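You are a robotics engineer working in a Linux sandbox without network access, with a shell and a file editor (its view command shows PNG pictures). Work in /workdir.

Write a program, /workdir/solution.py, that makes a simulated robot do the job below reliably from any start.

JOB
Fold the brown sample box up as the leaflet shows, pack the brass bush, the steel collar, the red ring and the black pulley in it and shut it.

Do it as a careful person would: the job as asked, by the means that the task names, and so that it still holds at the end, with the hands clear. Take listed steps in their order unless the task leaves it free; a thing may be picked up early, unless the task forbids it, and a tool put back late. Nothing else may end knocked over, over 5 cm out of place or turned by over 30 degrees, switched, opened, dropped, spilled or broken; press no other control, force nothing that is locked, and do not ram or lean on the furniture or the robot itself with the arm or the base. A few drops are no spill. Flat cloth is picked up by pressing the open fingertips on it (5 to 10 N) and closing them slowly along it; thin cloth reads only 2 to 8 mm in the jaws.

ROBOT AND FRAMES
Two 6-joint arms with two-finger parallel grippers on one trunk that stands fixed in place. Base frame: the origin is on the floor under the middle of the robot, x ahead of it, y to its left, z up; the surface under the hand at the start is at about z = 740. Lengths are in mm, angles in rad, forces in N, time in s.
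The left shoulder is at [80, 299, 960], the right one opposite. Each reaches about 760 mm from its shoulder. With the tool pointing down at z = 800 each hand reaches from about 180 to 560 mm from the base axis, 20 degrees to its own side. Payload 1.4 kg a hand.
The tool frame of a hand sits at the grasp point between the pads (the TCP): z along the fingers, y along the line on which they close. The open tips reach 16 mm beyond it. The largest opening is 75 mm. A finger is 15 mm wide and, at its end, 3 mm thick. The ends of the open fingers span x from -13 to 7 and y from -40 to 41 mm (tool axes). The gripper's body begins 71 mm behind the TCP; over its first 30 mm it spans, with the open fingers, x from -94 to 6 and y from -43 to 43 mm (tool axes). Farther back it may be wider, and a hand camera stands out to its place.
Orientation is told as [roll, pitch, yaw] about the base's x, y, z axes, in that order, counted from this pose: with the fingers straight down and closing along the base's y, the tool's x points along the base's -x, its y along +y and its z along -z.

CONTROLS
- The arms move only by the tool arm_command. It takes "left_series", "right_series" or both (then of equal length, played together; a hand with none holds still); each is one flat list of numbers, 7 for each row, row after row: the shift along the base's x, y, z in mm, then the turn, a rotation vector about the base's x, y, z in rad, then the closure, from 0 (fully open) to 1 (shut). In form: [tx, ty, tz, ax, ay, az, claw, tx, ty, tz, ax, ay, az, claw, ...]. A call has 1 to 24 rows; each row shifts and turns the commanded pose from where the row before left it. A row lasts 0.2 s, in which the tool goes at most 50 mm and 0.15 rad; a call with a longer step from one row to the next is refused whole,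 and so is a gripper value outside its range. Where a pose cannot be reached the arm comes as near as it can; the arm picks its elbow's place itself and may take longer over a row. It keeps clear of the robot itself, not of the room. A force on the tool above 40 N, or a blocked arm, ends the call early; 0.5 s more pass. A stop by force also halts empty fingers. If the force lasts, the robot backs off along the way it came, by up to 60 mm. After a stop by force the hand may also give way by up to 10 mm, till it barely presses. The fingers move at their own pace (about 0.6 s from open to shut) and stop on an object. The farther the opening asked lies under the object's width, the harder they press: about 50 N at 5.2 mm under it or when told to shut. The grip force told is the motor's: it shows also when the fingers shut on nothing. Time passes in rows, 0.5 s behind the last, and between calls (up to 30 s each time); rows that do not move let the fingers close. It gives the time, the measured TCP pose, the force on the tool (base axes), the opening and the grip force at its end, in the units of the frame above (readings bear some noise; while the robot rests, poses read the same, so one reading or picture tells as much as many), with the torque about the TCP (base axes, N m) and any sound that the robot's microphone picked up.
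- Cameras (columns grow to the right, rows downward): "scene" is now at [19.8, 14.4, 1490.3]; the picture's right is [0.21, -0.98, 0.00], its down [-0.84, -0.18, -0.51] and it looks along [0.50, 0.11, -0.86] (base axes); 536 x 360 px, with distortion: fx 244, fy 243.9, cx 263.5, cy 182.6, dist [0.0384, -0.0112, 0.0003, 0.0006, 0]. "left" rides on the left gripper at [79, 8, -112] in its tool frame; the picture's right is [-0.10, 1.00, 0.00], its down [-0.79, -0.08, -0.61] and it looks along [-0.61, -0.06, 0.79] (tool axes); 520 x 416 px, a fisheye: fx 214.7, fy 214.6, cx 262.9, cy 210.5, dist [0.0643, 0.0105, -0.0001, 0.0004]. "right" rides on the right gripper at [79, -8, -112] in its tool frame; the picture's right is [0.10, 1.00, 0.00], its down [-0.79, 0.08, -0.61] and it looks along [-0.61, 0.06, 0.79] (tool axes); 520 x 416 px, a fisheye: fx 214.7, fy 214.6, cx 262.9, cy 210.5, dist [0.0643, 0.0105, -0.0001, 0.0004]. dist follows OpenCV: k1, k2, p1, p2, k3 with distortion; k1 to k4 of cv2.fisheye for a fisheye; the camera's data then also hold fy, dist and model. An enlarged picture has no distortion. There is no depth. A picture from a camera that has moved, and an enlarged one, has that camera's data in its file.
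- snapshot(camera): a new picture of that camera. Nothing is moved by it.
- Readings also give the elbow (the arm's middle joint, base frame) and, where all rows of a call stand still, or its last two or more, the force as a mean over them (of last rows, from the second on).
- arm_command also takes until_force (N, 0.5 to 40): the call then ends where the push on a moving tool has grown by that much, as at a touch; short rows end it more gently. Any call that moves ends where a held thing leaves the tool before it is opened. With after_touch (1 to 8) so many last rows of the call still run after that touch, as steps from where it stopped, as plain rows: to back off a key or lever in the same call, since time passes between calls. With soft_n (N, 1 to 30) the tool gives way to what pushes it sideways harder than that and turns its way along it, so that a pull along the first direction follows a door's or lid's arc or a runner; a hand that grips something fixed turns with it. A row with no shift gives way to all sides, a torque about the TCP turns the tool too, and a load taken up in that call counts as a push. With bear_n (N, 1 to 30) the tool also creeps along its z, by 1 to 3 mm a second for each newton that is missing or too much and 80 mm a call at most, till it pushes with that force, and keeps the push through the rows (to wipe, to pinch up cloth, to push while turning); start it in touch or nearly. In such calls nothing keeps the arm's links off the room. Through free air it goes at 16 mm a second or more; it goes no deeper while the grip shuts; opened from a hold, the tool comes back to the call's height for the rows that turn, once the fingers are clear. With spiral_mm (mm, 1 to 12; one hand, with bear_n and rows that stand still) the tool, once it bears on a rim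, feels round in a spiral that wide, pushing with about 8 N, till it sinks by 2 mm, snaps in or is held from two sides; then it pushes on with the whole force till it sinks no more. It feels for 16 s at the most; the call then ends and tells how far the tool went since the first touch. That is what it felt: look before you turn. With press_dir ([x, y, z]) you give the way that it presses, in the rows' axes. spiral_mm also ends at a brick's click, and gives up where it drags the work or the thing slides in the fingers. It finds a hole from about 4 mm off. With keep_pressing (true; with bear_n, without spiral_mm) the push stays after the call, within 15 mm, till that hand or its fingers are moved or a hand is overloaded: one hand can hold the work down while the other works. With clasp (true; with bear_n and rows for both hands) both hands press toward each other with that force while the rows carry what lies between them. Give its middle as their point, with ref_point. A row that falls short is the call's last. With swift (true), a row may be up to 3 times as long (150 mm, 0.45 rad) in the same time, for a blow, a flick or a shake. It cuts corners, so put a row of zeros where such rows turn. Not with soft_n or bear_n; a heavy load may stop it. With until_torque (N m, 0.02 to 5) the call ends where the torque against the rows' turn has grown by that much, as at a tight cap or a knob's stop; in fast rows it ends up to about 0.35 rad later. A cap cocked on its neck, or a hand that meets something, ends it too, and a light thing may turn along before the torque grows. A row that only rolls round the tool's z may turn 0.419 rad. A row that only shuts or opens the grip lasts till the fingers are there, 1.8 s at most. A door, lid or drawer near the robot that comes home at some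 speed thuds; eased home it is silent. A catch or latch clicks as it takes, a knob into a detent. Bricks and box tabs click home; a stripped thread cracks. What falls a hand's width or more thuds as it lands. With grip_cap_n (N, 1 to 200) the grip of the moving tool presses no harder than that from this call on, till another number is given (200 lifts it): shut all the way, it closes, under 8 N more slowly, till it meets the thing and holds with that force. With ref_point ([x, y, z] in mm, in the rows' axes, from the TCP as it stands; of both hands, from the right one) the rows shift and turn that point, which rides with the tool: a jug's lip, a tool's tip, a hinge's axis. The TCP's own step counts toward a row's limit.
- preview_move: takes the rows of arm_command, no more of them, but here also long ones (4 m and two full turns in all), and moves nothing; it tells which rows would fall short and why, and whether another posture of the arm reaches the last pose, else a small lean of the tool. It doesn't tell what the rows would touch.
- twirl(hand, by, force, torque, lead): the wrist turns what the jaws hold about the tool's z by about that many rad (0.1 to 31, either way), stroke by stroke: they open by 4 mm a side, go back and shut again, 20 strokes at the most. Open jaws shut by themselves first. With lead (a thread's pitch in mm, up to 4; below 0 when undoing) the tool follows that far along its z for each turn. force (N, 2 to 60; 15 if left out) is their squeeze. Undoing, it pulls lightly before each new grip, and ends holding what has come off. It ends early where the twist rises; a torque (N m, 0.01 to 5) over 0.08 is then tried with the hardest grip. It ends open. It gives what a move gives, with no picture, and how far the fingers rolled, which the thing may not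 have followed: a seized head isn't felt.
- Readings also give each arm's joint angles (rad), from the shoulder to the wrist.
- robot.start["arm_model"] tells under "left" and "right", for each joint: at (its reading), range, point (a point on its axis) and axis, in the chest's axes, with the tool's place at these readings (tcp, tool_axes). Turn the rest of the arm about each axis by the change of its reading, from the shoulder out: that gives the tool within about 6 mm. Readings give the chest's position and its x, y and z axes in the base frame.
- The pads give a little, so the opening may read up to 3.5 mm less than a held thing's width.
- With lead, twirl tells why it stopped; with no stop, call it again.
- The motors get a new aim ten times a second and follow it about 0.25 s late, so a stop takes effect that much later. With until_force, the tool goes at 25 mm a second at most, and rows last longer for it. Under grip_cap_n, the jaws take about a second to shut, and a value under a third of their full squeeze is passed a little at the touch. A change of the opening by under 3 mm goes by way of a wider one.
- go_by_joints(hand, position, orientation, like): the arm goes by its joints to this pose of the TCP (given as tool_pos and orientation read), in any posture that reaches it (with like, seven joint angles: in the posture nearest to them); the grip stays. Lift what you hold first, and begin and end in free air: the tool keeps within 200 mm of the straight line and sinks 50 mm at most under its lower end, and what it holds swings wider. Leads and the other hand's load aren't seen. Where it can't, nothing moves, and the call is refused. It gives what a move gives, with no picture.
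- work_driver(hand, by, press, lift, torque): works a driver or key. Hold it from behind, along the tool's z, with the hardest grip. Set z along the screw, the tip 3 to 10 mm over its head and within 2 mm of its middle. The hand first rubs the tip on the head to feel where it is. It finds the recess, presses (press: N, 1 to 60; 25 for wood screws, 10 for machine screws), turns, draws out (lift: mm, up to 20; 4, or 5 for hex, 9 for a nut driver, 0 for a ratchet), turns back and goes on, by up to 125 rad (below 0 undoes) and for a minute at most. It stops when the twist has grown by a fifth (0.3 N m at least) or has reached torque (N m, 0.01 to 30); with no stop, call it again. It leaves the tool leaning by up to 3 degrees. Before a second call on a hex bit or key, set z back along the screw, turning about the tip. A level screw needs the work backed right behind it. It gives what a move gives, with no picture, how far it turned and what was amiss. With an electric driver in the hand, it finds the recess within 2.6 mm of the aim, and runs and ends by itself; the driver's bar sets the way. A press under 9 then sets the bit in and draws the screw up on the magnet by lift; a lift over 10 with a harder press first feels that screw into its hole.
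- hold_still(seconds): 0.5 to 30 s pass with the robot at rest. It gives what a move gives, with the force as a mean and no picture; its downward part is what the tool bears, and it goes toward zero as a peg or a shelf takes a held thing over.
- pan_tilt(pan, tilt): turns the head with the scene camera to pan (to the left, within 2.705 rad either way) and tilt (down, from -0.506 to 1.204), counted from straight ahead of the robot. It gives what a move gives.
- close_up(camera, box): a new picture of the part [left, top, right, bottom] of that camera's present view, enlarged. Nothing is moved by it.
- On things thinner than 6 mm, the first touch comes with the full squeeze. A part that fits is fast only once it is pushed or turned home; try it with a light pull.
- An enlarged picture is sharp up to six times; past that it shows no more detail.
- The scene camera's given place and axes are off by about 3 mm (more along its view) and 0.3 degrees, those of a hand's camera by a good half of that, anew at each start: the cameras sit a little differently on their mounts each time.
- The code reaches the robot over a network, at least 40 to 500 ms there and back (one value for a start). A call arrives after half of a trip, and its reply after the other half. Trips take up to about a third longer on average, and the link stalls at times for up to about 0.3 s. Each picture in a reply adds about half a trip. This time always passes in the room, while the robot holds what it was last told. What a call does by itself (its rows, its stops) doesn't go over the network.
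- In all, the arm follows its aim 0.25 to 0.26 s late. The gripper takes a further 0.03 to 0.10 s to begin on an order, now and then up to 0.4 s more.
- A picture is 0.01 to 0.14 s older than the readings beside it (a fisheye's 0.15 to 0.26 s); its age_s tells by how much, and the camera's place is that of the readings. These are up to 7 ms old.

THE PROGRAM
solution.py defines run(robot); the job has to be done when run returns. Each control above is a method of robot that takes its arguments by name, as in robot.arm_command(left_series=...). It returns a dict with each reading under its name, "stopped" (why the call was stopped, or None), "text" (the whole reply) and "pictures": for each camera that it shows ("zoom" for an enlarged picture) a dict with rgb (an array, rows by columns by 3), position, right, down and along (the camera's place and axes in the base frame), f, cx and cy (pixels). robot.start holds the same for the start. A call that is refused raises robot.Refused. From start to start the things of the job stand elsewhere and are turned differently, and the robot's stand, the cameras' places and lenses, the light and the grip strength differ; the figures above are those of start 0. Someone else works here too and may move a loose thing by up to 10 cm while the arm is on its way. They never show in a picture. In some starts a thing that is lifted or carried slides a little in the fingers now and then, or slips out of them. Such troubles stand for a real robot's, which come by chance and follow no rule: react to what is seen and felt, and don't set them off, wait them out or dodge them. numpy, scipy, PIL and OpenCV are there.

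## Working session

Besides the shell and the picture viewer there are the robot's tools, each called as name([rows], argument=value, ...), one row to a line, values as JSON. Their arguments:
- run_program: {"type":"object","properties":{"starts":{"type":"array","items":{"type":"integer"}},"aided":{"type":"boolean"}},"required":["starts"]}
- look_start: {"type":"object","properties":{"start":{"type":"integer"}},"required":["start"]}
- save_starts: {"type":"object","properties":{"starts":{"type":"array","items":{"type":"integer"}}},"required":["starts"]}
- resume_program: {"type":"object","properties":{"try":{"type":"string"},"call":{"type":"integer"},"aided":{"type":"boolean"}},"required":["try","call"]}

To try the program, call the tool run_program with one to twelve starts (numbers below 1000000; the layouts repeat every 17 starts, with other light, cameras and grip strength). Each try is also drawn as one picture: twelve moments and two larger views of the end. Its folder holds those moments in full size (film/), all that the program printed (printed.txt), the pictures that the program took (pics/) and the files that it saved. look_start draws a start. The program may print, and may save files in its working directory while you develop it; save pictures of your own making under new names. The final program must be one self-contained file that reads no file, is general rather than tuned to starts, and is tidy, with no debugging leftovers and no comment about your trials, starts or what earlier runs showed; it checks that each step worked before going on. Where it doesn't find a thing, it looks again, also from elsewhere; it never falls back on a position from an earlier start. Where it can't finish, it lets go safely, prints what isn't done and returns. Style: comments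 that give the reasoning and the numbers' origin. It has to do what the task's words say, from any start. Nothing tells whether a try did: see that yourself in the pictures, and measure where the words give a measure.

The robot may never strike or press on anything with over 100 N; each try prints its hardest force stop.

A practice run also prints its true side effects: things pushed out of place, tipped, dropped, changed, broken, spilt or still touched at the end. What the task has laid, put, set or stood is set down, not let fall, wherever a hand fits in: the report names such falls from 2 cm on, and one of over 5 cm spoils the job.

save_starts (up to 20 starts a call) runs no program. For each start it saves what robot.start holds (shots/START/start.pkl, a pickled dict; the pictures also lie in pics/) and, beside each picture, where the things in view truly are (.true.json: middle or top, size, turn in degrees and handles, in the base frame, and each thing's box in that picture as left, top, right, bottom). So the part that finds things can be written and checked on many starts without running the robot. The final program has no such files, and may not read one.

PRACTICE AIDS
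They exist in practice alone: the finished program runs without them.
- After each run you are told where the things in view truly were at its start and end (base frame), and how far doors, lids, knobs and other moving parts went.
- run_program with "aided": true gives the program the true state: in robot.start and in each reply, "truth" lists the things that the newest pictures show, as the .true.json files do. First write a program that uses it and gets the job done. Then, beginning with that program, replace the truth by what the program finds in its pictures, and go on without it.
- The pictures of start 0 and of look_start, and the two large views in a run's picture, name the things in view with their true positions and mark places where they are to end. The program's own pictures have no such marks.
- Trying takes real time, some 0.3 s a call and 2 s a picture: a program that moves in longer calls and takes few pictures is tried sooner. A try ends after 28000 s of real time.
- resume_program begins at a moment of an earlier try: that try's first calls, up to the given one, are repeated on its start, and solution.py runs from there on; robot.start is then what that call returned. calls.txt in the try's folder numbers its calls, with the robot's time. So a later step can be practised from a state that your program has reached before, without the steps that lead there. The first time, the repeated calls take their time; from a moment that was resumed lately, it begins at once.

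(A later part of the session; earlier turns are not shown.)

```bash
cd /workdir; cat dev/shut.py; cat dev/lg.sh; cat dev/st.py; cat dev/dry.py; cat dev/m.py; cat dev/t18.py
```

```text
from parts import *

# ---------------------------------------------------------------- shutting


class Job(Packer):
    def hold_front(self):
        """The lead hand takes the box by its double wall."""
        rig, hand = self.rig, self.lead
        c = Crease(rig, 'front', -X)
        rig.travel(hand, c.point(-3, 80), c.tool(0), opening=30, clear=90)
        rig.look(hand)
        c = Crease(rig, 'front', -X)
        rig.settle(hand, c.point(-3, 62), c.tool(0), tries=1)
        rig.move({hand: [rig.aim(hand, c.point(-3, 32), c.tool(0))]}, step=12)
        rig.grip(hand, 0)
        rig.report(hand, 'front', 'pinched')
        if not 5 < rig.width(hand) < 12:
            raise Trouble('the front wall is not between the fingers')
        rig.push(hand, [rig.aim(hand, c.point(-3, 32), c.tool(0), force=-5 * Z)], step=8)

    def in_lid(self, lid, u, s, depth):
        """A point that turns with the lid: u toward the robot, s from its crease, and so deep under it."""
        R, t = self.box.frames(back=90, lid=lid)['lid']
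        return R @ [int(self.near + '1') * u, 125 + s, depth] + t

    def astride(self, lid, roll, opening, force=2, twist=0):
        """Aim for the rear hand with one fingertip on the lid. Rolled, it has the other down beside the near wing.
        Twisted by 90 degrees, it has its camera toward the robot."""
        across, along, inward = self.box.frames(back=90, lid=max(lid, 38))['lid'][0].T
        near = int(self.near + '1') * across
        z = np.cos(rad(roll)) * inward - np.sin(rad(roll)) * near
        R = np.c_[-along, np.cross(z, -along), z]
        side = np.sign(R[:, 1] @ near)
        return self.rig.aim(self.rear, self.in_lid(lid, 29, 112, -2), R @ turn(Z, rad(twist * side)),
                            np.array([0, -side * opening / 2, 16]), force * unit(inward - Z), opening=opening)

    def lid_over(self):
        rig, lead, rear = self.rig, self.lead, self.rear
        c = Crease(rig, 'back', -X)
        rig.travel(rear, c.point(120, 215), c.tool(-25), opening=0, clear=215)
        self.believe(back=(self.box.angles['back'] - 3, 6))
        rig.look(rear)
        self.hold_front()
        c, back, lid = Crease(rig, 'back', -X, 29), self.box.angles['back'], self.box.angles['lid']
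        rig.move({rear: [rig.aim(rear, c.point(*(polar(215, back + lid) + [15, 25])), c.tool(-45)),
                         rig.aim(rear, *self.on_lid(c, back, lid, 175, 12)[:2]),
                         rig.aim(rear, *self.on_lid(c, back, lid, off=6))]}, step=25)
        rig.move({rear: [rig.aim(rear, *self.on_lid(c, b, lid + 9, r, force=2))
                         for b, r in np.linspace((back, 124), (90, 112), 5)]}, step=15)
        rig.report(rear, 'lid', 'upright')
        rig.move({rear: [self.astride(lid, 0, 0, twist=twist) for lid, twist in np.linspace((14, 80), (24, 0), 5)]}, step=12)
        rig.report(rear, 'lid', 'twisted')
        rig.move({rear: [self.astride(25, *way) for way in ((0, 25), (0, 50), (0, 75), (10, 75), (20, 75))]}, step=8)
        self.believe(back=(90, 1), lid=(25, 4), **{'back ear' + k: (90, 1) for k in '+-'})
        rig.report(rear, 'lid', 'open')
        self.box.follow(rig.picture(rear))
        rig.move({rear: [self.astride(26, *way) for way in ((22, 69), (23, 62), (24, 55))]}, step=8)
        rig.report(rear, 'lid', 'astride')
        f = Crease(rig, 'front', -X)
        way = [(1.5, 32, 0, 9), (1.5, 34, -8, 20), (1.5, 38, -28, 26), (1.5, 40, -50, 26)]
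        rig.push(lead, [rig.aim(lead, f.point(*p[:2]), f.tool(p[2]), f.tip(p[3] / 2), -f.out, opening=p[3]) for p in way],
                 step=8, spin=0.1)
        rig.move({rear: [self.astride(32, 24, 55)]}, step=8)
        rig.report(rear, 'lid', 'stop')

    def tuck_wings(self):
        rig, lead, rear = self.rig, self.lead, self.rear
        f = Crease(rig, 'front', -X)
        R, edge = f.tool(-50), np.array([6, 0, 14.])
        rig.move({lead: [rig.aim(lead, f.point(25, 62), R, opening=26), rig.aim(lead, f.point(35, 105), R, opening=0)]}, step=15)
        self.believe(lid=(36, 4), **{'wing' + self.near: (108, 10)})
        rig.move({lead: [rig.aim(lead, self.in_lid(36, -115, s, depth), R, edge) for s, depth in ((140, 90), (110, 35), (110, 35))]})
        rig.learn_lag(lead)
        rig.look(lead)
        lid = self.box.angles['lid']
        rig.settle(lead, self.in_lid(lid, -108, 88, 22), R, edge, tries=1)
        rig.settle(lead, self.in_lid(lid, -85, 88, 22), R, edge, within=3)
        rig.report(rear, 'lid', 'far wing')
        rig.move({lead: [rig.aim(lead, self.in_lid(a, -85, 88, 22), R, edge) for a in (46, 58)],
                  rear: [self.astride(a, 24, 55) for a in (46, 58)]}, step=6)
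        rig.report(rear, 'lid', 'wings in')
        rig.move({lead: [rig.aim(lead, self.in_lid(58, -112, s, depth), R, edge) for s, depth in ((88, 22), (180, 15))]
                  + [rig.aim(lead, f.point(25, 100), R)] * 3,
                  rear: [self.astride(58, *way) for way in ((21, 67), (15, 75))]}, step=20)
        self.believe(lid=(57, 5), **{'wing' + k: (89, 2) for k in '+-'})
        rig.learn_lag(lead)
        rig.look(lead)

    def tuck_flap(self):
        rig, lead, rear = self.rig, self.lead, self.rear
        R, lid = Crease(rig, 'front', -X).tool(-55), self.box.angles['lid']
        ahead = lid - 58

        def on_flap(lid, flap, r, force=0):
            A, t = self.box.frames(back=90, lid=lid, flap=flap)['flap']
            return A @ [-8 * int(self.near + '1'), 268 + r, -3] + t, R, TIP, force * A[:, 2]

        rig.settle(lead, *on_flap(lid, 62, 28)[:2], tries=1)
        rig.move({lead: [rig.aim(lead, *on_flap(lid, flap, 27, force)) for flap, force in ((85, 1), (108, 3))]}, step=5)
        rig.report(lead, 'lid', 'pushed %s' % ((rig.where(lead)[0] - on_flap(lid, 108, 27)[0]) @ turn(Z, self.box.pose[2])))
        for a, flap, r in ((68, 108, 26), (73, 106, 24), (79, 101, 20)):
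            rig.move({lead: [rig.aim(lead, *on_flap(a, flap, r, 3))], rear: [self.astride(a - ahead, 15, 75, 3)]}, step=4)
            rig.report(lead, 'lid', 'down %s' % ((rig.where(lead)[0] - on_flap(a, flap, r)[0]) @ turn(Z, self.box.pose[2])))
        rig.move({lead: [rig.aim(lead, on_flap(79, 101, 20)[0] - k * R[:, 2], R) for k in (10, 70, 70, 70)]}, step=15)
        self.believe(lid=(79, 4), flap=(92, 5))
        rig.look(lead)
        rig.move({rear: [self.astride(a, 15, 75, force) for a, force in ((84, 3), (90, 4), (90, 9))]}, step=5)
        rig.wait(2)
        self.let_go(rear)
        self.believe(lid=(90, 5), flap=(89, 2))
        rig.look(lead)
        self.park(*HANDS)

    def bring(self):
        """Have the box at the station, where the hands reach all of its creases."""
        gap = self.gap()
        astray = np.hypot(*gap[:2]) > 24 or abs(gap[2]) > 0.1
        if astray and self.held_down:
            self.let_go(self.rear)
        if not self.cleared or np.hypot(*gap[:2]) > 50:
            self.clear_bench()
            self.cleared = True
        if astray:
            self.drag()
            self.park(self.rear)
            self.rig.look('scene')

    def sides(self):
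        for k in (self.near, self.far):
            self.bring()
            self.stand_up(self.lead, 'side' + k, 25)

    def ears(self):
        for name in (ear + k for ear in ('back ear', 'front ear') for k in (self.far, self.near)):
            for _ in range(3):
                if self.box.angles[name] > 70:
                    break
                self.bring()
                self.hold_down()
                self.fold_ear(self.lead, name)
            else:
                raise Trouble(f'the {name} does not stay in')

    def front(self):
        self.hold_down()
        if self.box.angles['front'] < 15:
            self.raise_front()
        self.roll_in()
        self.let_go(self.rear)
        self.park(*HANDS)

    def wings(self):
        for name, along in (('wing' + self.near, 0), ('wing' + self.far, 0), ('flap', 30)):
            self.bring()
            self.stand_up(self.rear, name, along)

    def back(self):
        if self.box.angles['back'] + self.box.angles['lid'] < 8:
            self.lift_lid()
        else:
            self.hold_ears()
        self.raise_back()
        self.centre_box()

    def fill(self):
        self.pack()
        view = self.peer_in()
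        for name in PARTS:
            self.spot_part(view, name, self.places[name], (25, 25))
            self.rig.note_part(name, self.places[name], 'check')
        self.park(*HANDS)

    def shut(self):
        self.lid_over()
        self.tuck_wings()
        self.tuck_flap()

    def back_off(self):
        """After a mishap: let go of everything, draw the hands straight back, and see how things stand."""
        rig = self.rig
        self.held_down = False
        self.recover()
        for hand in HANDS:
            point, R = rig.where(hand)
            if point[2] < TABLE + 130:
                rig.push(hand, [rig.aim(hand, point, R)], step=10)
                rig.push(hand, [(*rig.sent[hand], min(75, rig.width(hand) + 20))], grip_cap_n=200)
                p, R = rig.sent[hand]
                rig.push(hand, [(p - 55 * R[:, 2], R, None)], step=12)
        self.park(*HANDS)
        self.box.loosen(15, 0.08)
        for camera in ('scene', *HANDS):
            self.box.follow(rig.picture(camera))

    def do(self, first=0):
        if not first:
            self.find_box()
            self.cleared = False
        for step in (self.sides, self.ears, self.front, self.wings, self.back, self.fill, self.shut)[first:]:
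            for attempt in range(3):
                self.rig.say('== ' + step.__name__)
                try:
                    step()
                    break
                except Trouble as trouble:
                    self.rig.say('TROUBLE ' + where_from(trouble))
                    if attempt == 2:
                        raise
                    self.back_off()


def where_from(t):
    import traceback
    return str(t) + ' @ ' + ' '.join(f'{f.name}:{f.lineno}' for f in traceback.extract_tb(t.__traceback__)[1:])
#!/bin/bash
# lg.sh run [grep-pattern] [width]
for d in /workdir/runs/$1*; do echo "#### $d"; grep -E "${2:-.}" $d/log.txt | sed 's/  look //; s/ z[0-2] tilt0//' | cut -c1-${3:-200}; done
"""load a logged state as an offline rig"""
import sys,pickle,numpy as np
sys.path.insert(0,'/workdir/dev')
from shut import *
np.set_printoptions(precision=1,suppress=True,linewidth=200)
def load(run,n=None):
    f=open(f'/workdir/runs/{run}/state.pkl','rb');d=None
    while True:
        try: key,blob=pickle.load(f)
        except Exception: break
        d=pickle.loads(blob)
        if n is not None and d['n']>=n: break
    g=Rig.__new__(Rig);g.__dict__.update(d);j=Job(g);j.__dict__.update(d['job']);j.rig=g;j.box=g.box
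    return g,j
"""kinematic dry run: which phases are reachable at which box places"""
import sys,inspect
from st import *
import rig as RG
class Fake(Rig):
    def move(s,ways,step=0,spin=0,**o):
        for h,w in ways.items():
            for p,R,op in w:
                if op is not None: s.opening[h]=op
                q,m=s.chains[h].inverse(p,R,s.q[h])
                if m>2: q,m=s.chains[h].inverse(p,R,np.r_[s.q[h][:5],0])
                if m>2: raise Trouble('cmd')
                s.q[h]=q
            s.sent[h]=(p,R)
    def joints(s,h): return s.q[h]
    def width(s,h):
        if s.opening[h]>0: return s.opening[h]
        f=[x.function for x in inspect.stack(0)[1:3]]
        return 9 if 'hold_front' in f else 40 if 'roll' in f else 3
    def look(s,c): pass
    def picture(s,c): pass
    def wait(s,t): s.clicks+=1
    def learn_lag(s,h): pass
    def report(s,*a): pass
    say=snap=report
def make(run,pose,off=None):
    g0,j=load(run,1);g=Fake.__new__(Fake);g.__dict__.update(g0.__dict__);g.q={h:Rig.joints(g0,h) for h in HANDS}
    j.rig=g;g.box.x[:]=0;g.box.x[:3]=pose;g.box.follow=lambda v:0
    if off is not None:
        for h in HANDS: g.box.x[g.box.LASTING[h]]=off
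    return g,j
def A(j,**k):
    for n,a in k.items():
        for m in HINGES:
            if m.rstrip('+-').replace(' ','_')==n: j.box.set_angle(m,a,1)
def sides(j,k):
    j.roll(j.lead,'side'+k,25);A(j,side=10);j.roll(j.lead,'side'+k,25);A(j,side=48);j.overfold(j.lead,'side'+k,25)
def wing(j,n,al=0):
    for a in (0,10): j.box.set_angle(n,a,1);j.roll(j.rear,n,al)
    j.box.set_angle(n,48,1);j.overfold(j.rear,n,al)
def front(j):
    j.raise_front()
    try: j.roll_in()
    except Trouble as t:
        if 'does not go down' not in str(t): raise
PH={'sN':lambda j:sides(j,j.near),'sF':lambda j:sides(j,j.far),
 'eF':lambda j:(A(j,side=79),[j.fold_ear(j.lead,'front ear'+k) for k in '+-']),
 'eB':lambda j:(A(j,side=79),[j.fold_ear(j.lead,'back ear'+k) for k in '+-']),
 'fr':front,'wN':lambda j:wing(j,'wing'+j.near),'wF':lambda j:wing(j,'wing'+j.far),'fl':lambda j:wing(j,'flap',30),
 'lid':lambda j:(A(j,flap=79),j.lift_lid(),j.raise_back()),
 'shut':lambda j:(A(j,back=28,flap=79),j.lid_over(),j.tuck_wings(),j.tuck_flap())}
if __name__=='__main__':
    off=rad(np.array(eval(sys.argv[2]))) if len(sys.argv)>2 else None
    xs=range(345,446,10);print('    ',*xs)
    for ph in sys.argv[1].split(','):
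        print(ph)
        for y in ((-60,-30,0,30,60) if ph=='shut' else (50,80,110,140,170)):
            o=''
            for x in xs:
                g,j=make('078_start2',(x,y,np.pi),off)
                try: PH[ph](j);o+=' ok '
                except Trouble as t: o+='  . ' if 'cmd' not in str(t) else '  c '
            print('%4d'%y,o,flush=True)
# montage: m.py cols scale files...
import sys
from PIL import Image, ImageDraw
cols=int(sys.argv[1]);sc=float(sys.argv[2]);fs=sys.argv[3:]
ims=[Image.open(f).convert('RGB') for f in fs]
ims=[i.resize((int(i.size[0]*sc),int(i.size[1]*sc)),Image.LANCZOS) for i in ims]
w=max(i.size[0] for i in ims);h=max(i.size[1] for i in ims)
W=Image.new('RGB',(w*cols,h*((len(ims)+cols-1)//cols)))
for k,i in enumerate(ims):
    ImageDraw.Draw(i).text((3,3),fs[k].split('/')[-1][:-4],fill=(255,255,0));W.paste(i,((k%cols)*w,(k//cols)*h))
W.save('/workdir/v/a.png')
import sys
from st import *
f=open(f'/workdir/runs/{sys.argv[1]}/state.pkl','rb');h=sys.argv[2];lo,hi=map(int,sys.argv[3:5])
while True:
    try: key,blob=pickle.load(f)
    except Exception: break
    d=pickle.loads(blob)
    if not lo<=d['n']<=hi: continue
    g=Rig.__new__(Rig);g.__dict__.update(d);p,R=g.where(h);P=g.box.pose;T=turn(Z,P[2])
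    print(d['n'],(p-[*P[:2],TABLE])@T,'x',R[:,0]@T*10,'z',R[:,2]@T*10,'F',np.array(d['reply'][h+'_force'])@T,'w',d['reply'][h+'_grip_width'])
```

```bash
cd /workdir; dev/lg.sh 080 'TROUBLE|==|END' 210 | head -120; df -h /workdir | tail -1; du -sh runs
```

```text
#### /workdir/runs/080_start17
  !! 0 == sides
  !! 67 TROUBLE the parts cannot be cleared out of the way @ sides:131 bring:122 clear_bench:219
  !! 71 == sides
  !! 145 TROUBLE the parts cannot be cleared out of the way @ sides:131 bring:122 clear_bench:219
  !! 149 == sides
  !! 178 TROUBLE a pose was out of reach @ sides:131 bring:122 clear_bench:218 survey:50 move:128
END #178 t362 box 454,145,171 (true 463,143,170) 
#### /workdir/runs/080_start19
  !! 0 == sides
  !! 77 TROUBLE the parts cannot be cleared out of the way @ sides:131 bring:122 clear_bench:219
  !! 81 == sides
  !! 163 TROUBLE the parts cannot be cleared out of the way @ sides:131 bring:122 clear_bench:219
  !! 167 == sides
  !! 238 TROUBLE the parts cannot be cleared out of the way @ sides:131 bring:122 clear_bench:219
END #238 t397 box 332,170,168 (true 332,170,169) 
#### /workdir/runs/080_start20
  !! 0 == sides
  !! 87 TROUBLE a pose was out of reach @ sides:131 bring:125 drag:99 move:128
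  !! 97 == sides
  !! 106 TROUBLE a pose was out of reach @ sides:131 bring:125 drag:99 move:128
  !! 116 == sides
  !! 125 TROUBLE a pose was out of reach @ sides:131 bring:125 drag:99 move:128
END #125 t172 box 318,75,154 (true 319,75,155) 
#### /workdir/runs/080_start21
  !! 0 == sides
  !! 79 TROUBLE the parts cannot be cleared out of the way @ sides:131 bring:122 clear_bench:219
  !! 83 == sides
  !! 161 TROUBLE the left hand does not reach the side+ @ sides:132 stand_up:274 overfold:248 across:130
  !! 169 == sides
  !! 169 TROUBLE the left hand does not reach the side+ @ sides:132 stand_up:274 overfold:248 across:130
END #169 t258 box 395,130,176 (true 391,133,176) s+=42(43)
#### /workdir/runs/080_start22
  !! 0 == sides
  !! 68 TROUBLE the parts cannot be cleared out of the way @ sides:131 bring:122 clear_bench:219
  !! 72 == sides
  !! 145 TROUBLE the parts cannot be cleared out of the way @ sides:131 bring:122 clear_bench:219
  !! 149 == sides
  !! 217 TROUBLE the parts cannot be cleared out of the way @ sides:131 bring:122 clear_bench:219
END #217 t347 box 453,-157,346 (true 451,-155,346) 
#### /workdir/runs/080_start23
  !! 0 == sides
  !! 54 TROUBLE the parts cannot be cleared out of the way @ sides:131 bring:122 clear_bench:219
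  !! 58 == sides
  !! 112 TROUBLE the parts cannot be cleared out of the way @ sides:131 bring:122 clear_bench:219
  !! 116 == sides
  !! 170 TROUBLE the parts cannot be cleared out of the way @ sides:131 bring:122 clear_bench:219
END #170 t275 box 478,-103,175 (true 472,-99,176) 
#### /workdir/runs/080_start24
  !! 0 == sides
  !! 67 TROUBLE the parts cannot be cleared out of the way @ sides:131 bring:122 clear_bench:219
  !! 71 == sides
  !! 127 TROUBLE the parts cannot be cleared out of the way @ sides:131 bring:122 clear_bench:219
  !! 131 == sides
  !! 187 TROUBLE the parts cannot be cleared out of the way @ sides:131 bring:122 clear_bench:219
END #187 t322 box 397,-7,162 (true 399,-6,162) 
#### /workdir/runs/080_start25
  !! 0 == sides
  !! 53 TROUBLE the parts cannot be cleared out of the way @ sides:131 bring:122 clear_bench:219
  !! 57 == sides
  !! 139 TROUBLE the parts cannot be cleared out of the way @ sides:131 bring:122 clear_bench:219
  !! 143 == sides
  !! 310 == ears
  !! 364 == front
  !! 445 == wings
  !! 598 == back
  !! 641 == fill
  !! 749 TROUBLE not packed: steel collar, red ring @ fill:167 pack:262
  !! 753 == fill
  !! 862 TROUBLE not packed: steel collar @ fill:167 pack:262
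  !! 866 == fill
  !! 971 TROUBLE a pose was out of reach @ fill:168 peer_in:66 travel:168 move:128
END #971 t1567 box 386,12,183 (true 383,4,181) fr=89(90) to=68(80) in=110(99) ba=25(25) fl=79(79) s+=88(89) fe+=84(90) be+=82(81) w+=79(79) s-=90(89) fe-=94(90) be-=79(81) w-=81(80)
#### /workdir/runs/080_start28
  !! 0 == sides
  !! 92 TROUBLE the parts cannot be cleared out of the way @ sides:131 bring:122 clear_bench:219
  !! 100 == sides
  !! 227 == ears
  !! 281 == front
  !! 407 TROUBLE the tabs do not click into their slots @ front:149 roll_in:356
  !! 418 == front
  !! 505 TROUBLE the tabs do not click into their slots @ front:149 roll_in:356
  !! 516 == front
  !! 603 TROUBLE the tabs do not click into their slots @ front:149 roll_in:356
END #603 t1034 box 390,-119,0 (true 394,-122,0 z3 tilt1) fr=61(76) to=77(75) in=29(108) ba=0(-5) s+=63(62) fe+=97(104) be+=73(74) s-=65(65) fe-=97(104) be-=79(76)
#### /workdir/runs/080_start29
  !! 0 == sides
  !! 79 TROUBLE the parts cannot be cleared out of the way @ sides:131 bring:122 clear_bench:219
  !! 83 == sides
  !! 249 == ears
  !! 303 == front
  !! 380 == wings
  !! 523 == back
  !! 566 == fill
  !! 668 TROUBLE a pose was out of reach @ fill:168 peer_in:66 travel:168 move:128
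END #669 t1110 box 382,9,183 (true 388,5,182) fr=89(90) to=70(80) in=104(100) ba=25(26) fl=80(79) s+=88(89) fe+=89(90) be+=82(81) w+=80(79) s-=90(89) fe-=90(90) be-=81(82) w-=81(79)
#### /workdir/runs/080_start31
  !! 0 == sides
  !! 16 TROUBLE not found: steel collar @ sides:131 bring:122 clear_bench:206 survey:60
  !! 20 == sides
  !! 36 TROUBLE not found: steel collar @ sides:131 bring:122 clear_bench:206 survey:60
  !! 40 == sides
  !! 56 TROUBLE not found: steel collar @ sides:131 bring:122 clear_bench:206 survey:60
END #56 t70 box 413,78,183 (true 423,72,182) 
#### /workdir/runs/080_start32
  !! 0 == sides
  !! 63 TROUBLE a pose was out of reach @ sides:131 bring:122 clear_bench:218 survey:50 move:128
END #64 t105 box 492,171,185 (true 485,173,185) 
/dev/vda        252G  5.7G   76G   7% /
3.1G	runs
```

```bash
cd /workdir; awk '/== front/{f=1} f' runs/080_start28/log.txt | cut -c1-230 | head -60; echo; awk '/== front/{f=1} /== wings/{f=0} f' runs/080_start25/log.txt | cut -c1-230 | head -60
```

```text
  !! 281 == front
  look right 0.99 125 d0 #283 t519 box 388,-125,359 (true 391,-126,359 z2 tilt0) s+=77(76) fe+=76(76) be+=75(74) s-=79(79) fe-=78(78) be-=79(77)
    288 shut inner w57.8 g8 F [-0.7 -1.3 20. ] M [1.  0.4 0.5] 
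    290 held inner w47.7 g10 F [ 0.7 -2.  22.2] M [ 3.3  0.  -0.5] in=18.4 to=24.5
  look right 0.99 144 d0 #294 t539 box 388,-126,359 (true 391,-126,359 z2 tilt0) to=3(7) in=16(4) s+=76(76) fe+=76(76) be+=75(74) s-=80(79) fe-=78(78) be-=78(77)
  look right 0.96 179 d0 #296 t543 box 388,-126,359 (true 391,-126,359 z2 tilt0) to=2(7) in=9(4) s+=77(76) fe+=76(76) be+=75(74) s-=79(79) fe-=78(78) be-=79(77)
  look right 1.00 140 d0 #298 t546 box 388,-125,360 (true 391,-126,359 z2 tilt0) to=2(7) in=9(4) s+=76(76) fe+=76(76) be+=75(74) s-=79(79) fe-=78(78) be-=78(77)
    303 shut inner w54.0 g8 F [-0.9 -0.8 15.3] M [ 2.9  0.5 -0.2] in=4.1 to=6.6
    305 held inner w42.2 g10 F [-0.7 -0.5 12.1] M [ 2.2 -0.8 -0.8] in=38.4 to=19.7
  look right 1.00 150 d0 #309 t569 box 389,-125,359 (true 391,-126,359 z2 tilt0) to=3(7) in=20(16) s+=76(76) fe+=76(76) be+=75(74) s-=79(79) fe-=78(78) be-=78(77)
  look right 0.97 174 d0 #311 t573 box 389,-125,359 (true 391,-126,359 z2 tilt0) to=3(7) in=19(16) s+=76(76) fe+=75(76) be+=75(74) s-=79(79) fe-=78(78) be-=78(77)
    314 caught inner w4.2 g1 F [-1.8 -0.6 -0.1] M [ 0.4 -0.4  0. ] in=24.2 to=14.2
    315 pinched inner w2.1 g55 F [ 0.6 -0.1  0.2] M [ 0.7 -0.3  1.6] in=26.2 to=15.1 fr=2.3
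    316 up r28 front w2.1 g55 F [-2.6 -5.5  0.5] M [-1.  -0.7  1. ] fe-=87.7 in=14.3 to=10.0 s-=75.7 fr=83.7 fe+=87.3
    319 top front w2.1 g54 F [-1.7 -5.5  9.6] M [-3.2  2.3 -0.8] fe-=77.8 in=39.9 to=51.2 s-=75.6 fr=47.3 fe+=75.7
  look right 0.95 196 d0 #324 t602 box 388,-127,0 (true 393,-126,0 z2 tilt0) fr=26(45) to=65(28) in=13(20) s+=77(76) fe+=77(76) be+=74(74) s-=78(76) fe-=78(78) be-=78(77)
  look right 0.99 158 d1 #326 t606 box 389,-124,360 (true 393,-126,0 z2 tilt0) fr=44(45) to=35(28) in=11(20) s+=73(76) fe+=77(76) be+=74(74) s-=76(76) fe-=77(78) be-=78(77)
    327 [-21.  62.  -2.  -4.] [-11.  57.] front w61.6 g0 F [-0.7 -6.1  4.8] M [2.1 0.3 0.2] fe-=113.6 in=20.2 to=35.4 s-=74.6 fr=95.6 fe+=110.2
    328 [-34  55  -2  -5] [-20.  52.] front w61.6 g0 F [ 0.1 -5.4  5.8] M [2.1 0.1 0.1] fe-=145.0 in=20.4 to=46.9 s-=70.1 fr=103.5 fe+=147.5
    329 [-34  52   0 -15] [-20.  48.] front w62.3 g3 F [ 0.1 -1.6 15.3] M [ 5.1  0.2 -0.2] fe-=152.8 in=20.1 to=51.0 s-=67.4 fr=106.5 fe+=152.5
    330 [-14  48   2 -15] [-17.  48.] front w62.7 g6 F [-0.9  4.3 14.1] M [ 4.1  0.  -0.2] fe-=149.7 in=19.2 to=49.2 s-=64.0 fr=107.1 fe+=149.6
    331 [-35  52  -2  -5] [-29.  51.] front w61.8 g0 F [ 0.2 -3.8  5. ] M [ 2.2  0.2 -0.2] fe-=150.9 in=21.5 to=45.6 s-=61.9 fr=109.9 fe+=150.9
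    332 [-35  52   0 -10] [-28.  48.] front w62.1 g2 F [ 0.4 -1.5 10.5] M [ 3.4 -0.1  0.1] fe-=153.6 in=22.4 to=46.6 s-=60.2 fr=111.3 fe+=153.5
    333 [-34  52   0 -18] [-28.  39.] front w62.3 g4 F [ 1.5  2.  11.6] M [ 3.8  0.2 -0.3] fe-=164.7 in=26.7 to=67.4 s-=56.3 fr=114.8 fe+=164.7
    334 [-14  48   2 -18] [-18.  36.] front w62.9 g6 F [ 0.5  6.4 13.5] M [ 4.4  0.4 -0.2] fe-=170.2 in=24.5 to=103.7 s-=58.3 fr=106.8 fe+=169.7
    335 [-35  52  -2  -5] [-35.  40.] front w61.8 g0 F [-0.3  0.6  1.2] M [ 0.8 -0.2  0.1] fe-=159.1 in=24.2 to=87.0 s-=60.5 fr=91.8 fe+=158.2
    336 [-35  52   0 -10] [-26.  32.] front w61.9 g2 F [1.1 0.4 2.5] M [ 1.3  0.2 -0.2] fe-=160.8 in=28.3 to=99.7 s-=60.8 fr=86.9 fe+=160.0
    337 [-33.  32.   0.  -4.] [-33.  23.] front w49.0 g0 F [-1.1 -0.7  3.1] M [ 1.1 -0.1  0.7] fe-=159.4 in=30.7 to=104.7 s-=61.6 fr=81.5 fe+=158.5
    338 [-29.  27.   0.  -4.] [-29.  22.] front w37.0 g0 F [-1.9 -0.1  1.8] M [ 0.7 -0.3  0.2] fe-=161.4 in=32.7 to=107.0 s-=61.7 fr=83.2 fe+=160.7
    339 [-25.  23.   0.  -4.] [-25.  19.] front w28.1 g2 F [-0.1  0.   1.5] M [0.5 0.3 0.1] fe-=165.7 in=34.4 to=112.4 s-=62.3 fr=88.7 fe+=165.3
    340 [-24  12   0  -4] [-23.  15.] front w26.2 g2 F [-0.9  0.6  5.6] M [0.2 0.3 0. ] fe-=165.4 in=34.1 to=116.6 s-=62.6 fr=90.1 fe+=164.6
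    342 low [-1. 14.] front w6.7 g55 F [ 0.3 -0.4  1.4] M [0.4 2.3 0.6] fe-=106.9 in=112.9 to=71.2 s-=62.9 fr=85.7 fe+=106.2
    344 drag 8 10.3 front w6.8 g24 F [ 2.2 -0.9  8.1] M [0.1 0.5 0.5] fe-=107.9 in=112.7 to=71.3 s-=63.1 fr=86.7 fe+=107.2
    346 drag 20 9.1 front w6.8 g24 F [-0.1 -0.4 20.3] M [ 0.9 -0.6  0.4] fe-=107.9 in=112.7 to=71.4 s-=63.1 fr=86.7 fe+=107.2
    348 drag 26 8.3 front w6.8 g24 F [-0.1 -0.3 25. ] M [ 0.8 -1.   0.6] fe-=107.9 in=112.7 to=71.4 s-=63.1 fr=86.7 fe+=107.2
    350 drag 30 4.3 front w6.8 g21 F [-0.3 -0.8 23.8] M [ 1.1 -1.2  0.8] fe-=107.8 in=112.5 to=71.6 s-=63.1 fr=86.5 fe+=107.1
    352 drag 33 0.5 front w6.5 g20 F [-1.4 -0.3 26.8] M [ 1.4 -6.2  1.4] fe-=107.7 in=112.5 to=71.6 s-=63.2 fr=86.4 fe+=106.6
    355 [-24  12   0  -4] [-15.   4.] front w28.3 g1 F [-0.8 -0.6  2. ] M [ 0.  -0.8  0.1] fe-=110.0 in=104.9 to=77.3 s-=63.4 fr=74.5 fe+=108.8
    356 [-24.  12.   0.  -0.] [-16.   6.] front w28.3 g1 F [-0.5 -0.8 -0.2] M [0.4 0.  0.1] fe-=110.6 in=104.9 to=77.2 s-=63.4 fr=75.0 fe+=109.3
    357 [-24.  12.   0.   2.] [-18.   9.] front w28.3 g1 F [ 1.5 -0.7 -0.3] M [-0.2  0.3  0.1] fe-=111.3 in=105.0 to=77.1 s-=63.4 fr=75.5 fe+=110.0
    358 [-24.  12.   0.   4.] [-18.  11.] front w28.3 g0 F [-0.5 -1.1 -0.3] M [ 0.3 -0.5  0. ] fe-=111.7 in=105.0 to=77.0 s-=63.4 fr=75.6 fe+=110.4
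    360 low [-1.  9.] front w6.3 g54 F [0.8 0.  0.2] M [0.3 1.7 0.6] fe-=108.6 in=113.3 to=70.8 s-=63.7 fr=87.5 fe+=107.9
    362 drag 8 6.0 front w6.7 g24 F [1.  0.4 9.2] M [0.1 0.2 0.5] fe-=108.5 in=113.1 to=71.0 s-=63.7 fr=87.3 fe+=107.9
    364 drag 20 4.5 front w6.7 g24 F [ 0.2  0.4 20. ] M [ 0.2 -0.9  0.7] fe-=108.4 in=112.9 to=71.1 s-=63.7 fr=87.1 fe+=107.7
    366 drag 26 3.9 front w6.7 g24 F [-0.6 -0.9 25. ] M [ 0.5 -1.4  0.4] fe-=108.3 in=112.8 to=71.2 s-=63.7 fr=87.0 fe+=107.6
    368 drag 30 0.6 front w6.7 g21 F [ 0.1 -0.1 24.8] M [ 0.6 -1.1  0.4] fe-=108.2 in=112.7 to=71.3 s-=63.7 fr=86.8 fe+=107.5
    370 drag 33 -0.9 front w6.5 g20 F [-1.5  0.  29. ] M [ 1.1 -1.8  0.5] fe-=108.2 in=112.7 to=71.3 s-=63.7 fr=86.9 fe+=107.5
    373 [-24  12   0  -4] [-15.   4.] front w27.7 g1 F [-0.8 -1.   2.3] M [ 0.1 -1.5  0.2] fe-=106.2 in=107.1 to=75.8 s-=63.7 fr=75.0 fe+=105.5
    374 [-24.  12.   0.  -0.] [-16.   5.] front w27.7 g0 F [ 0.1 -1.1 -0.8] M [-0.1 -0.1  0.1] fe-=106.7 in=107.1 to=75.8 s-=63.7 fr=75.5 fe+=105.9
    375 [-24.  12.   0.   3.] [-17.   9.] front w27.7 g1 F [ 1.3 -1.2 -1. ] M [ 0.5 -0.4 -0.3] fe-=107.5 in=107.0 to=75.8 s-=63.7 fr=75.9 fe+=106.7
    376 [-24.  12.   0.   4.] [-18.  11.] front w27.7 g0 F [-0.4 -1.6  0.6] M [ 0.8 -0.8  0. ] fe-=108.1 in=107.0 to=75.7 s-=63.7 fr=76.3 fe+=107.3
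    378 low [-0.  9.] front w6.3 g55 F [ 0.5  0.  -0.3] M [0.1 1.8 1.2] fe-=108.4 in=113.2 to=70.8 s-=64.0 fr=87.2 fe+=107.9
    380 drag 8 6.0 front w6.7 g22 F [2.1 0.2 8.1] M [0.4 0.3 0.6] fe-=108.5 in=113.0 to=71.1 s-=64.0 fr=87.1 fe+=108.0
    382 drag 20 4.5 front w6.7 g22 F [ 0.6  0.7 19.3] M [ 0.5 -0.3  0.4] fe-=108.4 in=112.8 to=71.2 s-=64.0 fr=86.9 fe+=107.8
    384 drag 26 3.8 front w6.7 g22 F [ 0.3 -0.1 24.8] M [ 0.5 -1.1  0.4] fe-=108.3 in=112.8 to=71.3 s-=64.0 fr=86.9 fe+=107.8
    386 drag 30 1.4 front w6.7 g22 F [-0.2  0.4 24.9] M [ 0.7 -1.3  0.3] fe-=108.2 in=112.7 to=71.4 s-=64.0 fr=86.8 fe+=107.7
    388 drag 33 -0.6 front w6.5 g21 F [ 0.3  0.4 28.8] M [ 0.8 -1.   0. ] fe-=108.3 in=112.7 to=71.4 s-=64.0 fr=86.8 fe+=107.7
    391 [-24  12   0  -4] [-15.   4.] front w27.9 g0 F [-1.4 -0.5  0.5] M [-0.5  0.4  0.2] fe-=111.4 in=104.5 to=77.5 s-=64.1 fr=74.3 fe+=110.2
    392 [-24.  12.   0.  -0.] [-16.   6.] front w27.9 g1 F [ 1.6 -1.4 -0.5] M [0.1 0.5 0.3] fe-=112.0 in=104.5 to=77.4 s-=64.1 fr=75.0 fe+=110.8
    393 [-24.  12.   0.   2.] [-17.  10.] front w27.9 g1 F [ 2.6  0.6 -1. ] M [ 0.  -0.1 -0.5] fe-=112.4 in=104.5 to=77.4 s-=64.1 fr=75.3 fe+=111.3

  !! 364 == front
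  look left 0.98 137 d0 #366 t590 box 387,123,181 (true 388,121,180 z2 tilt0) s+=79(79) fe+=77(78) be+=79(76) s-=80(79) fe-=73(74) be-=78(77)
    371 shut inner w69.4 g7 F [-0.9 -0.1 23. ] M [ 1.8  0.8 -0.1] 
    373 shut inner w69.4 g6 F [-1.  -0.5 22.8] M [0.3 0.9 0.5] 
    375 shut inner w66.5 g7 F [-1.5 -0.9 22.1] M [-0.8  0.9  0.3] 
    377 held inner w47.9 g16 F [ 0.8  0.6 20.4] M [-3.   0.2  0.3] to=27.2 in=15.8
  look left 0.99 156 d0 #381 t614 box 387,125,181 (true 388,121,180 z2 tilt0) to=3(8) in=17(2) s+=80(79) fe+=77(77) be+=79(76) s-=80(79) fe-=74(74) be-=78(77)
  look left 0.90 168 d133 #383 t618 box 386,125,180 (true 388,121,180 z2 tilt0) to=2(8) in=10(2) s+=80(79) fe+=77(77) be+=79(76) s-=80(79) fe-=73(74) be-=78(77)
  look left 1.00 161 d0 #385 t621 box 386,124,180 (true 388,121,180 z2 tilt0) to=2(8) in=10(2) s+=78(79) fe+=76(77) be+=79(76) s-=80(79) fe-=73(74) be-=78(77)
    390 shut inner w51.5 g10 F [-1.2  1.  17.6] M [-2.6  0.5  0.4] to=8.2
    392 held inner w46.9 g10 F [-3.1  0.2 15.4] M [-3.2 -0.9  1.1] to=31.6 in=24.5
  look left 1.00 149 d0 #396 t642 box 387,124,181 (true 388,121,180 z2 tilt0) to=3(11) in=17(8) s+=79(79) fe+=76(77) be+=79(76) s-=80(79) fe-=73(74) be-=78(77)
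  look left 0.89 152 d133 #398 t645 box 387,124,180 (true 388,121,180 z2 tilt0) to=4(11) in=16(8) s+=79(79) fe+=76(77) be+=79(76) s-=80(79) fe-=72(74) be-=79(77)
    401 caught inner w4.1 g2 F [ 1.2  1.  -0.7] M [-1.   0.4 -0.1] fr=2.4 to=21.2 in=16.1
    402 pinched inner w2.0 g59 F [0.  0.6 1.3] M [-1.4 -0.4 -0.2] to=22.7 in=18.5
    403 up r31 front w2.0 g59 F [-0.6  2.6  0.2] M [1.2 0.6 1.1] fr=81.1 to=18.0 s+=75.4 fe+=86.9 in=10.4 fe-=86.6
    406 top front w2.0 g59 F [-4.1  5.9  7.5] M [ 3.  -1.8  0.3] fr=37.5 to=82.6 s+=75.4 fe+=77.5 in=18.4 fe-=73.9
  look left 0.97 218 d0 #411 t673 box 385,123,180 (true 390,121,179 z2 tilt0) fr=39(40) to=50(46) in=10(10) s+=78(75) fe+=76(77) be+=79(76) s-=79(79) fe-=72(74) be-=78(77)
  look left 1.00 190 d0 #413 t676 box 385,122,180 (true 390,121,179 z2 tilt0) fr=38(40) to=49(46) in=10(10) s+=77(75) fe+=75(77) be+=79(76) s-=79(79) fe-=72(74) be-=78(77)
    414 [-21.  62.  -2.  -4.] [-19.  59.] front w62.4 g0 F [2.  2.2 4.6] M [-1.  -0.1  0.5] fr=89.4 to=61.6 s+=77.4 fe+=112.0 in=12.8 fe-=114.5
    415 [-34  55  -2  -5] [-26.  56.] front w62.2 g0 F [1.  7.1 9.5] M [-3.6 -0.2  0. ] fr=94.5 to=61.3 s+=79.8 fe+=119.6 in=12.8 fe-=122.2
    416 [-34  52   0 -15] [-23.  52.] front w62.7 g2 F [-1.8  4.6 18.1] M [-7.1 -0.2 -0.1] fr=94.2 to=63.6 s+=80.7 fe+=120.6 in=13.1 fe-=123.2
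    417 [-14  48   2 -15] [-17.  50.] front w63.1 g5 F [-0.3 -3.9 14.1] M [-5.   0.9  0. ] fr=90.7 to=71.1 s+=83.9 fe+=118.6 in=14.6 fe-=121.1
    418 [-35  52  -2  -5] [-29.  52.] front w62.2 g0 F [-1.1  3.7  6.6] M [-2.3  0.1  0.3] fr=91.6 to=72.9 s+=85.9 fe+=116.0 in=14.8 fe-=117.6
    419 [-35  52   0 -10] [-27.  50.] front w62.6 g2 F [-0.5  2.6 11.5] M [-4.1 -0.3  0.2] fr=91.6 to=72.4 s+=86.2 fe+=116.0 in=16.4 fe-=117.6
    420 [-34  52   0 -18] [-26.  48.] front w62.9 g3 F [ 1.6  2.3 17.9] M [-7.4  0.2  0.2] fr=91.5 to=72.4 s+=86.6 fe+=116.2 in=17.6 fe-=117.8
    421 [-14  48   2 -18] [-21.  43.] front w63.6 g7 F [-1.5 -6.7 15.5] M [-4.7  0.   0.4] fr=90.0 to=80.9 s+=91.6 fe+=113.2 in=19.9 fe-=113.9
    422 [-35  52  -2  -5] [-36.  44.] front w62.4 g0 F [0.5 1.3 1.9] M [-0.8  0.2 -0.6] fr=90.6 to=86.8 s+=89.0 fe+=92.2 in=16.6 fe-=91.6
    423 [-35  52   0 -10] [-28.  35.] front w62.6 g2 F [-1.4 -1.8  3.3] M [-1.4 -0.2  0.1] fr=88.5 to=96.6 s+=89.9 fe+=89.5 in=21.6 fe-=89.5
    424 [-33.  32.   0.  -4.] [-36.  31.] front w48.6 g0 F [-1.8  0.7  5.2] M [-1.3 -0.3  0. ] fr=88.6 to=97.1 s+=90.0 fe+=89.5 in=25.6 s-=90.0 fe-=89.5
    425 [-29.  27.   0.  -4.] [-33.  29.] front w37.7 g0 F [-1.5 -1.5  5.3] M [-0.9  0.  -0.1] fr=88.7 to=97.6 s+=90.0 fe+=89.5 in=29.0 s-=90.0 fe-=89.5
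    426 [-25.  23.   0.  -4.] [-26.  27.] front w30.3 g4 F [-1.8  0.5  5.9] M [-0.6 -0.5  0.6] fr=89.0 to=97.6 s+=90.0 fe+=89.6 in=39.0 s-=90.0 fe-=89.6
   > 427 stopped in row 2 (left hand): the held thing left the tool; the commanded pose is now the measured one
    429 [-24  12   0  -4] [-24.  15.] front w27.5 g2 F [-1.7 -0.3  5.4] M [-1.3  0.   0.4] fr=89.4 to=97.6 s+=90.0 fe+=89.6 in=55.2 s-=90.0 fe-=89.6
    431 low [-2. 15.] front w8.3 g59 F [0.8 0.7 2.1] M [-0.1  2.2  0.3] fr=90.0 to=70.8 s+=88.4 fe+=89.6 in=109.4 s-=88.4 fe-=89.6
    433 drag 8 14.3 front w8.8 g21 F [-0.9  0.9  7.8] M [-0.3 -0.7  0.2] fr=89.9 to=71.4 s+=88.4 fe+=89.6 in=108.7 s-=88.4 fe-=89.6
    435 drag 20 12.7 front w8.8 g20 F [ 0.7  0.7 17.1] M [ 0.2  0.  -0.3] fr=89.9 to=72.8 s+=88.4 fe+=89.6 in=107.4 s-=88.4 fe-=89.6
    437 drag 26 11.3 front w9.0 g21 F [ 1.3 -0.3 22.1] M [ 0.4 -0.4  0. ] fr=90.0 to=79.3 s+=88.8 fe+=89.6 in=101.1 s-=88.8 fe-=89.6
   > 438 heard: click, click
    439 drag 30 10.2 front w9.0 g21 F [ 0.2  0.7 28.1] M [-0.4 -0.3  0.3] fr=90.0 to=80.0 s+=88.8 fe+=89.6 in=100.5 s-=88.8 fe-=89.6
  look left 1.00 193 d0 #443 t724 box 386,123,180 (true 390,121,179 z2 tilt0) fr=89(90) to=80(80) in=100(99) s+=90(89) fe+=90(90) be+=79(76) s-=90(89) fe-=90(90) be-=78(77)
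```

```bash
cd /workdir; grep -h "short by" runs/080*/log.txt | cut -c1-260 | sort | uniq | head -30; echo; sed -n 1,30p runs/080_start22/log.txt | cut -c1-200
```

```text
   > 106 right hand out of reach, approached as far as the arm can: row 5 (row 5: the arm would meet the robot's body; short by 4.0 mm and 0.017 rad)
   > 125 right hand out of reach, approached as far as the arm can: row 5 (row 5: the arm would meet the robot's body; short by 4.0 mm and 0.017 rad)
   > 178 right hand out of reach, approached as far as the arm can: row 3 (row 3: joint 4 at its end (1 is at the shoulder); short by 11.0 mm and 0.0 rad)
   > 63 left hand out of reach, approached as far as the arm can: row 3 (row 3: the arm can't take that pose from this posture; short by 13.0 mm and 0.0 rad)
   > 64 left hand out of reach, approached as far as the arm can: row 2 (row 2: the arm can't take that pose from this posture; short by 8.0 mm and 0.105 rad)
   > 668 left hand out of reach, approached as far as the arm can: row 13 (row 13: the arm would meet the other arm; short by 17.0 mm and 0.07 rad)
   > 669 left hand out of reach, approached as far as the arm can: row 1 (row 1: the arm would meet the other arm; short by 26.0 mm and 0.0 rad)
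   > 87 right hand out of reach, approached as far as the arm can: row 5 (row 5: the arm would meet the robot's body; short by 3.0 mm and 0.0 rad)
   > 971 left hand out of reach, approached as far as the arm can: row 13 (row 13: the arm would meet the other arm; short by 5.0 mm and 0.017 rad)

  !! 0 == sides
  look scene 0.96 250 d0 #2 t6 box 454,-152,346 (true 451,-155,346 z1 tilt0) 
  !! 2 brass bush 1.00
    2 part brass bush scene [574.8 261.1   0. ] err [-0.2  2.1] true z (10.0, 0)
  !! 2 steel collar 0.90
    2 part steel collar scene [ 347.7 -392.    -0. ] err [2.7 2. ] true z (8.0, 0)
  !! 2 red ring 0.95
    2 part red ring scene [ 644.7 -278.2    0. ] err [-3.3  4.8] true z (9.0, 0)
  !! 2 black pulley 1.00
    2 part black pulley scene [486.4 237.4   0. ] err [-3.6 -1.6] true z (9.0, 0)
  !! 4 steel collar 0.94
    4 part steel collar right [ 342.1 -397.7    0. ] err [-2.9 -3.7] true z (8.0, 0)
    7 ground -2.7 steel collar w64.1 g0 F [-1.6  1.2  3.9] M [-1.  -0.2 -0.2] 
    10 gripped steel collar w39.2 g51 F [-0.2  1.2  0.3] M [0.4 0.  0.1] 
    14 set -4.6 steel collar w39.2 g51 F [-1.5  0.5  1. ] M [-0.7 -0.1 -0.1] 
  !! 18 steel collar 0.95
    18 part steel collar right [ 374.4 -419.7   -0. ] err [-2.6 -3.7] true z (8.0, 0)
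  !! 20 black pulley 0.40
  !! 20 the black pulley is not where it was
  look scene 0.96 249 d0 #24 t38 box 454,-152,346 (true 451,-155,346 z1 tilt0) 
  !! 24 black pulley 1.00
    24 part black pulley scene [486.1 237.4   0. ] err [-3.9 -1.6] true z (9.0, 0)
  !! 26 black pulley 0.40
  !! 26 the black pulley is not where it was
  look scene 0.96 249 d0 #29 t46 box 454,-152,346 (true 451,-155,346 z1 tilt0) 
  !! 29 black pulley 1.00
    29 part black pulley scene [486.7 237.5   0. ] err [-3.3 -1.5] true z (9.0, 0)
  !! 31 black pulley 0.40
  !! 31 the black pulley is not where it was
  look scene 0.96 250 d0 #34 t54 box 454,-152,346 (true 451,-155,346 z1 tilt0) 
```

```bash
cd /workdir; grep -h "ground" runs/07[4-9]*/log.txt runs/080*/log.txt | awk '{print $3}' | sort -n | tr '\n' ' '; echo; grep -B6 -A3 "landed" runs/080_start22/log.txt | cut -c1-200 | head -40
```

```text
-6.0 -5.1 -4.9 -4.9 -4.8 -3.5 -3.1 -2.7 -2.7 -2.7 -2.2 -1.3 -1.3 -1.2 -1.2 -1.0 -0.9 -0.9 -0.9 -0.8 -0.8 -0.7 -0.7 -0.6 -0.5 -0.4 -0.2 -0.2 0.2 0.3 0.5 0.6 0.9 0.9 1.0 1.0 1.0 1.0 1.2 1.4 1.7 1.7 3.2 3.4 3.5 3.6 4.5 4.6 6.6 12.0 12.4 12.4 13.2 13.3 13.4 13.5 
    81 part black pulley scene [487.3 233.2  -0. ] err [-2.7 -5.8] true z (9.0, 0)
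  !! 83 black pulley 0.99
    83 part black pulley left [500.4 243.7  -0. ] err [10.4  4.7] true z (9.0, 0)
  !! 85 black pulley 0.99
    85 part black pulley left [501.6 245.6  -0. ] err [11.6  6.6] true z (9.0, 0)
    88 ground 12.4 black pulley w72.0 g0 F [0.3 0.8 9.3] M [-0.9  0.4 -0.4] 
  !! 88 the fingers have landed on the black pulley
  look scene 0.97 251 d0 #91 t143 box 453,-156,346 (true 451,-155,346 z1 tilt0) 
  !! 91 black pulley 1.00
    91 part black pulley scene [487.2 233.2   0. ] err [-2.8 -5.8] true z (9.0, 0)
--
    96 part black pulley scene [487.3 233.4  -0. ] err [-2.7 -5.6] true z (9.0, 0)
  !! 98 black pulley 0.99
    98 part black pulley left [500.2 243.4  -0. ] err [10.2  4.4] true z (9.0, 0)
  !! 100 black pulley 0.99
    100 part black pulley left [502.4 245.6   0. ] err [12.4  6.6] true z (9.0, 0)
    103 ground 12.0 black pulley w72.0 g0 F [-2.2  0.8  9.6] M [-1.7  0.4  0.4] 
  !! 103 the fingers have landed on the black pulley
  look scene 0.97 251 d0 #106 t167 box 453,-156,346 (true 451,-155,346 z1 tilt0) 
  !! 106 black pulley 1.00
    106 part black pulley scene [487.5 233.3  -0. ] err [-2.5 -5.7] true z (9.0, 0)
--
    130 part black pulley scene [487.1 232.9  -0. ] err [-2.9 -6.1] true z (9.0, 0)
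  !! 132 black pulley 0.99
    132 part black pulley left [500.3 243.6  -0. ] err [10.3  4.6] true z (9.0, 0)
  !! 134 black pulley 0.99
    134 part black pulley left [502.4 245.9  -0. ] err [12.4  6.9] true z (9.0, 0)
    137 ground 12.4 black pulley w72.0 g0 F [-1.3  1.1 11.4] M [-0.7  0.5 -0.6] 
  !! 137 the fingers have landed on the black pulley
  look scene 0.97 250 d0 #140 t222 box 453,-156,346 (true 451,-155,346 z1 tilt0) 
  !! 140 black pulley 1.00
    140 part black pulley scene [486.9 232.9   0. ] err [-3.1 -6.1] true z (9.0, 0)
--
  look scene 0.97 251 d0 #178 t283 box 453,-157,346 (true 451,-155,346 z1 tilt0) 
  !! 178 black pulley 1.00
    178 part black pulley scene [489.1 232.8  -0. ] err [-0.9 -6.2] true z (9.0, 0)
  !! 180 black pulley 0.94
    180 part black pulley left [500.4 241.1   0. ] err [10.4  2.1] true z (9.0, 0)
    183 ground 13.4 black pulley w72.0 g0 F [-3.   0.1 10.8] M [-0.8  0.2  0.8] 
  !! 183 the fingers have landed on the black pulley
```

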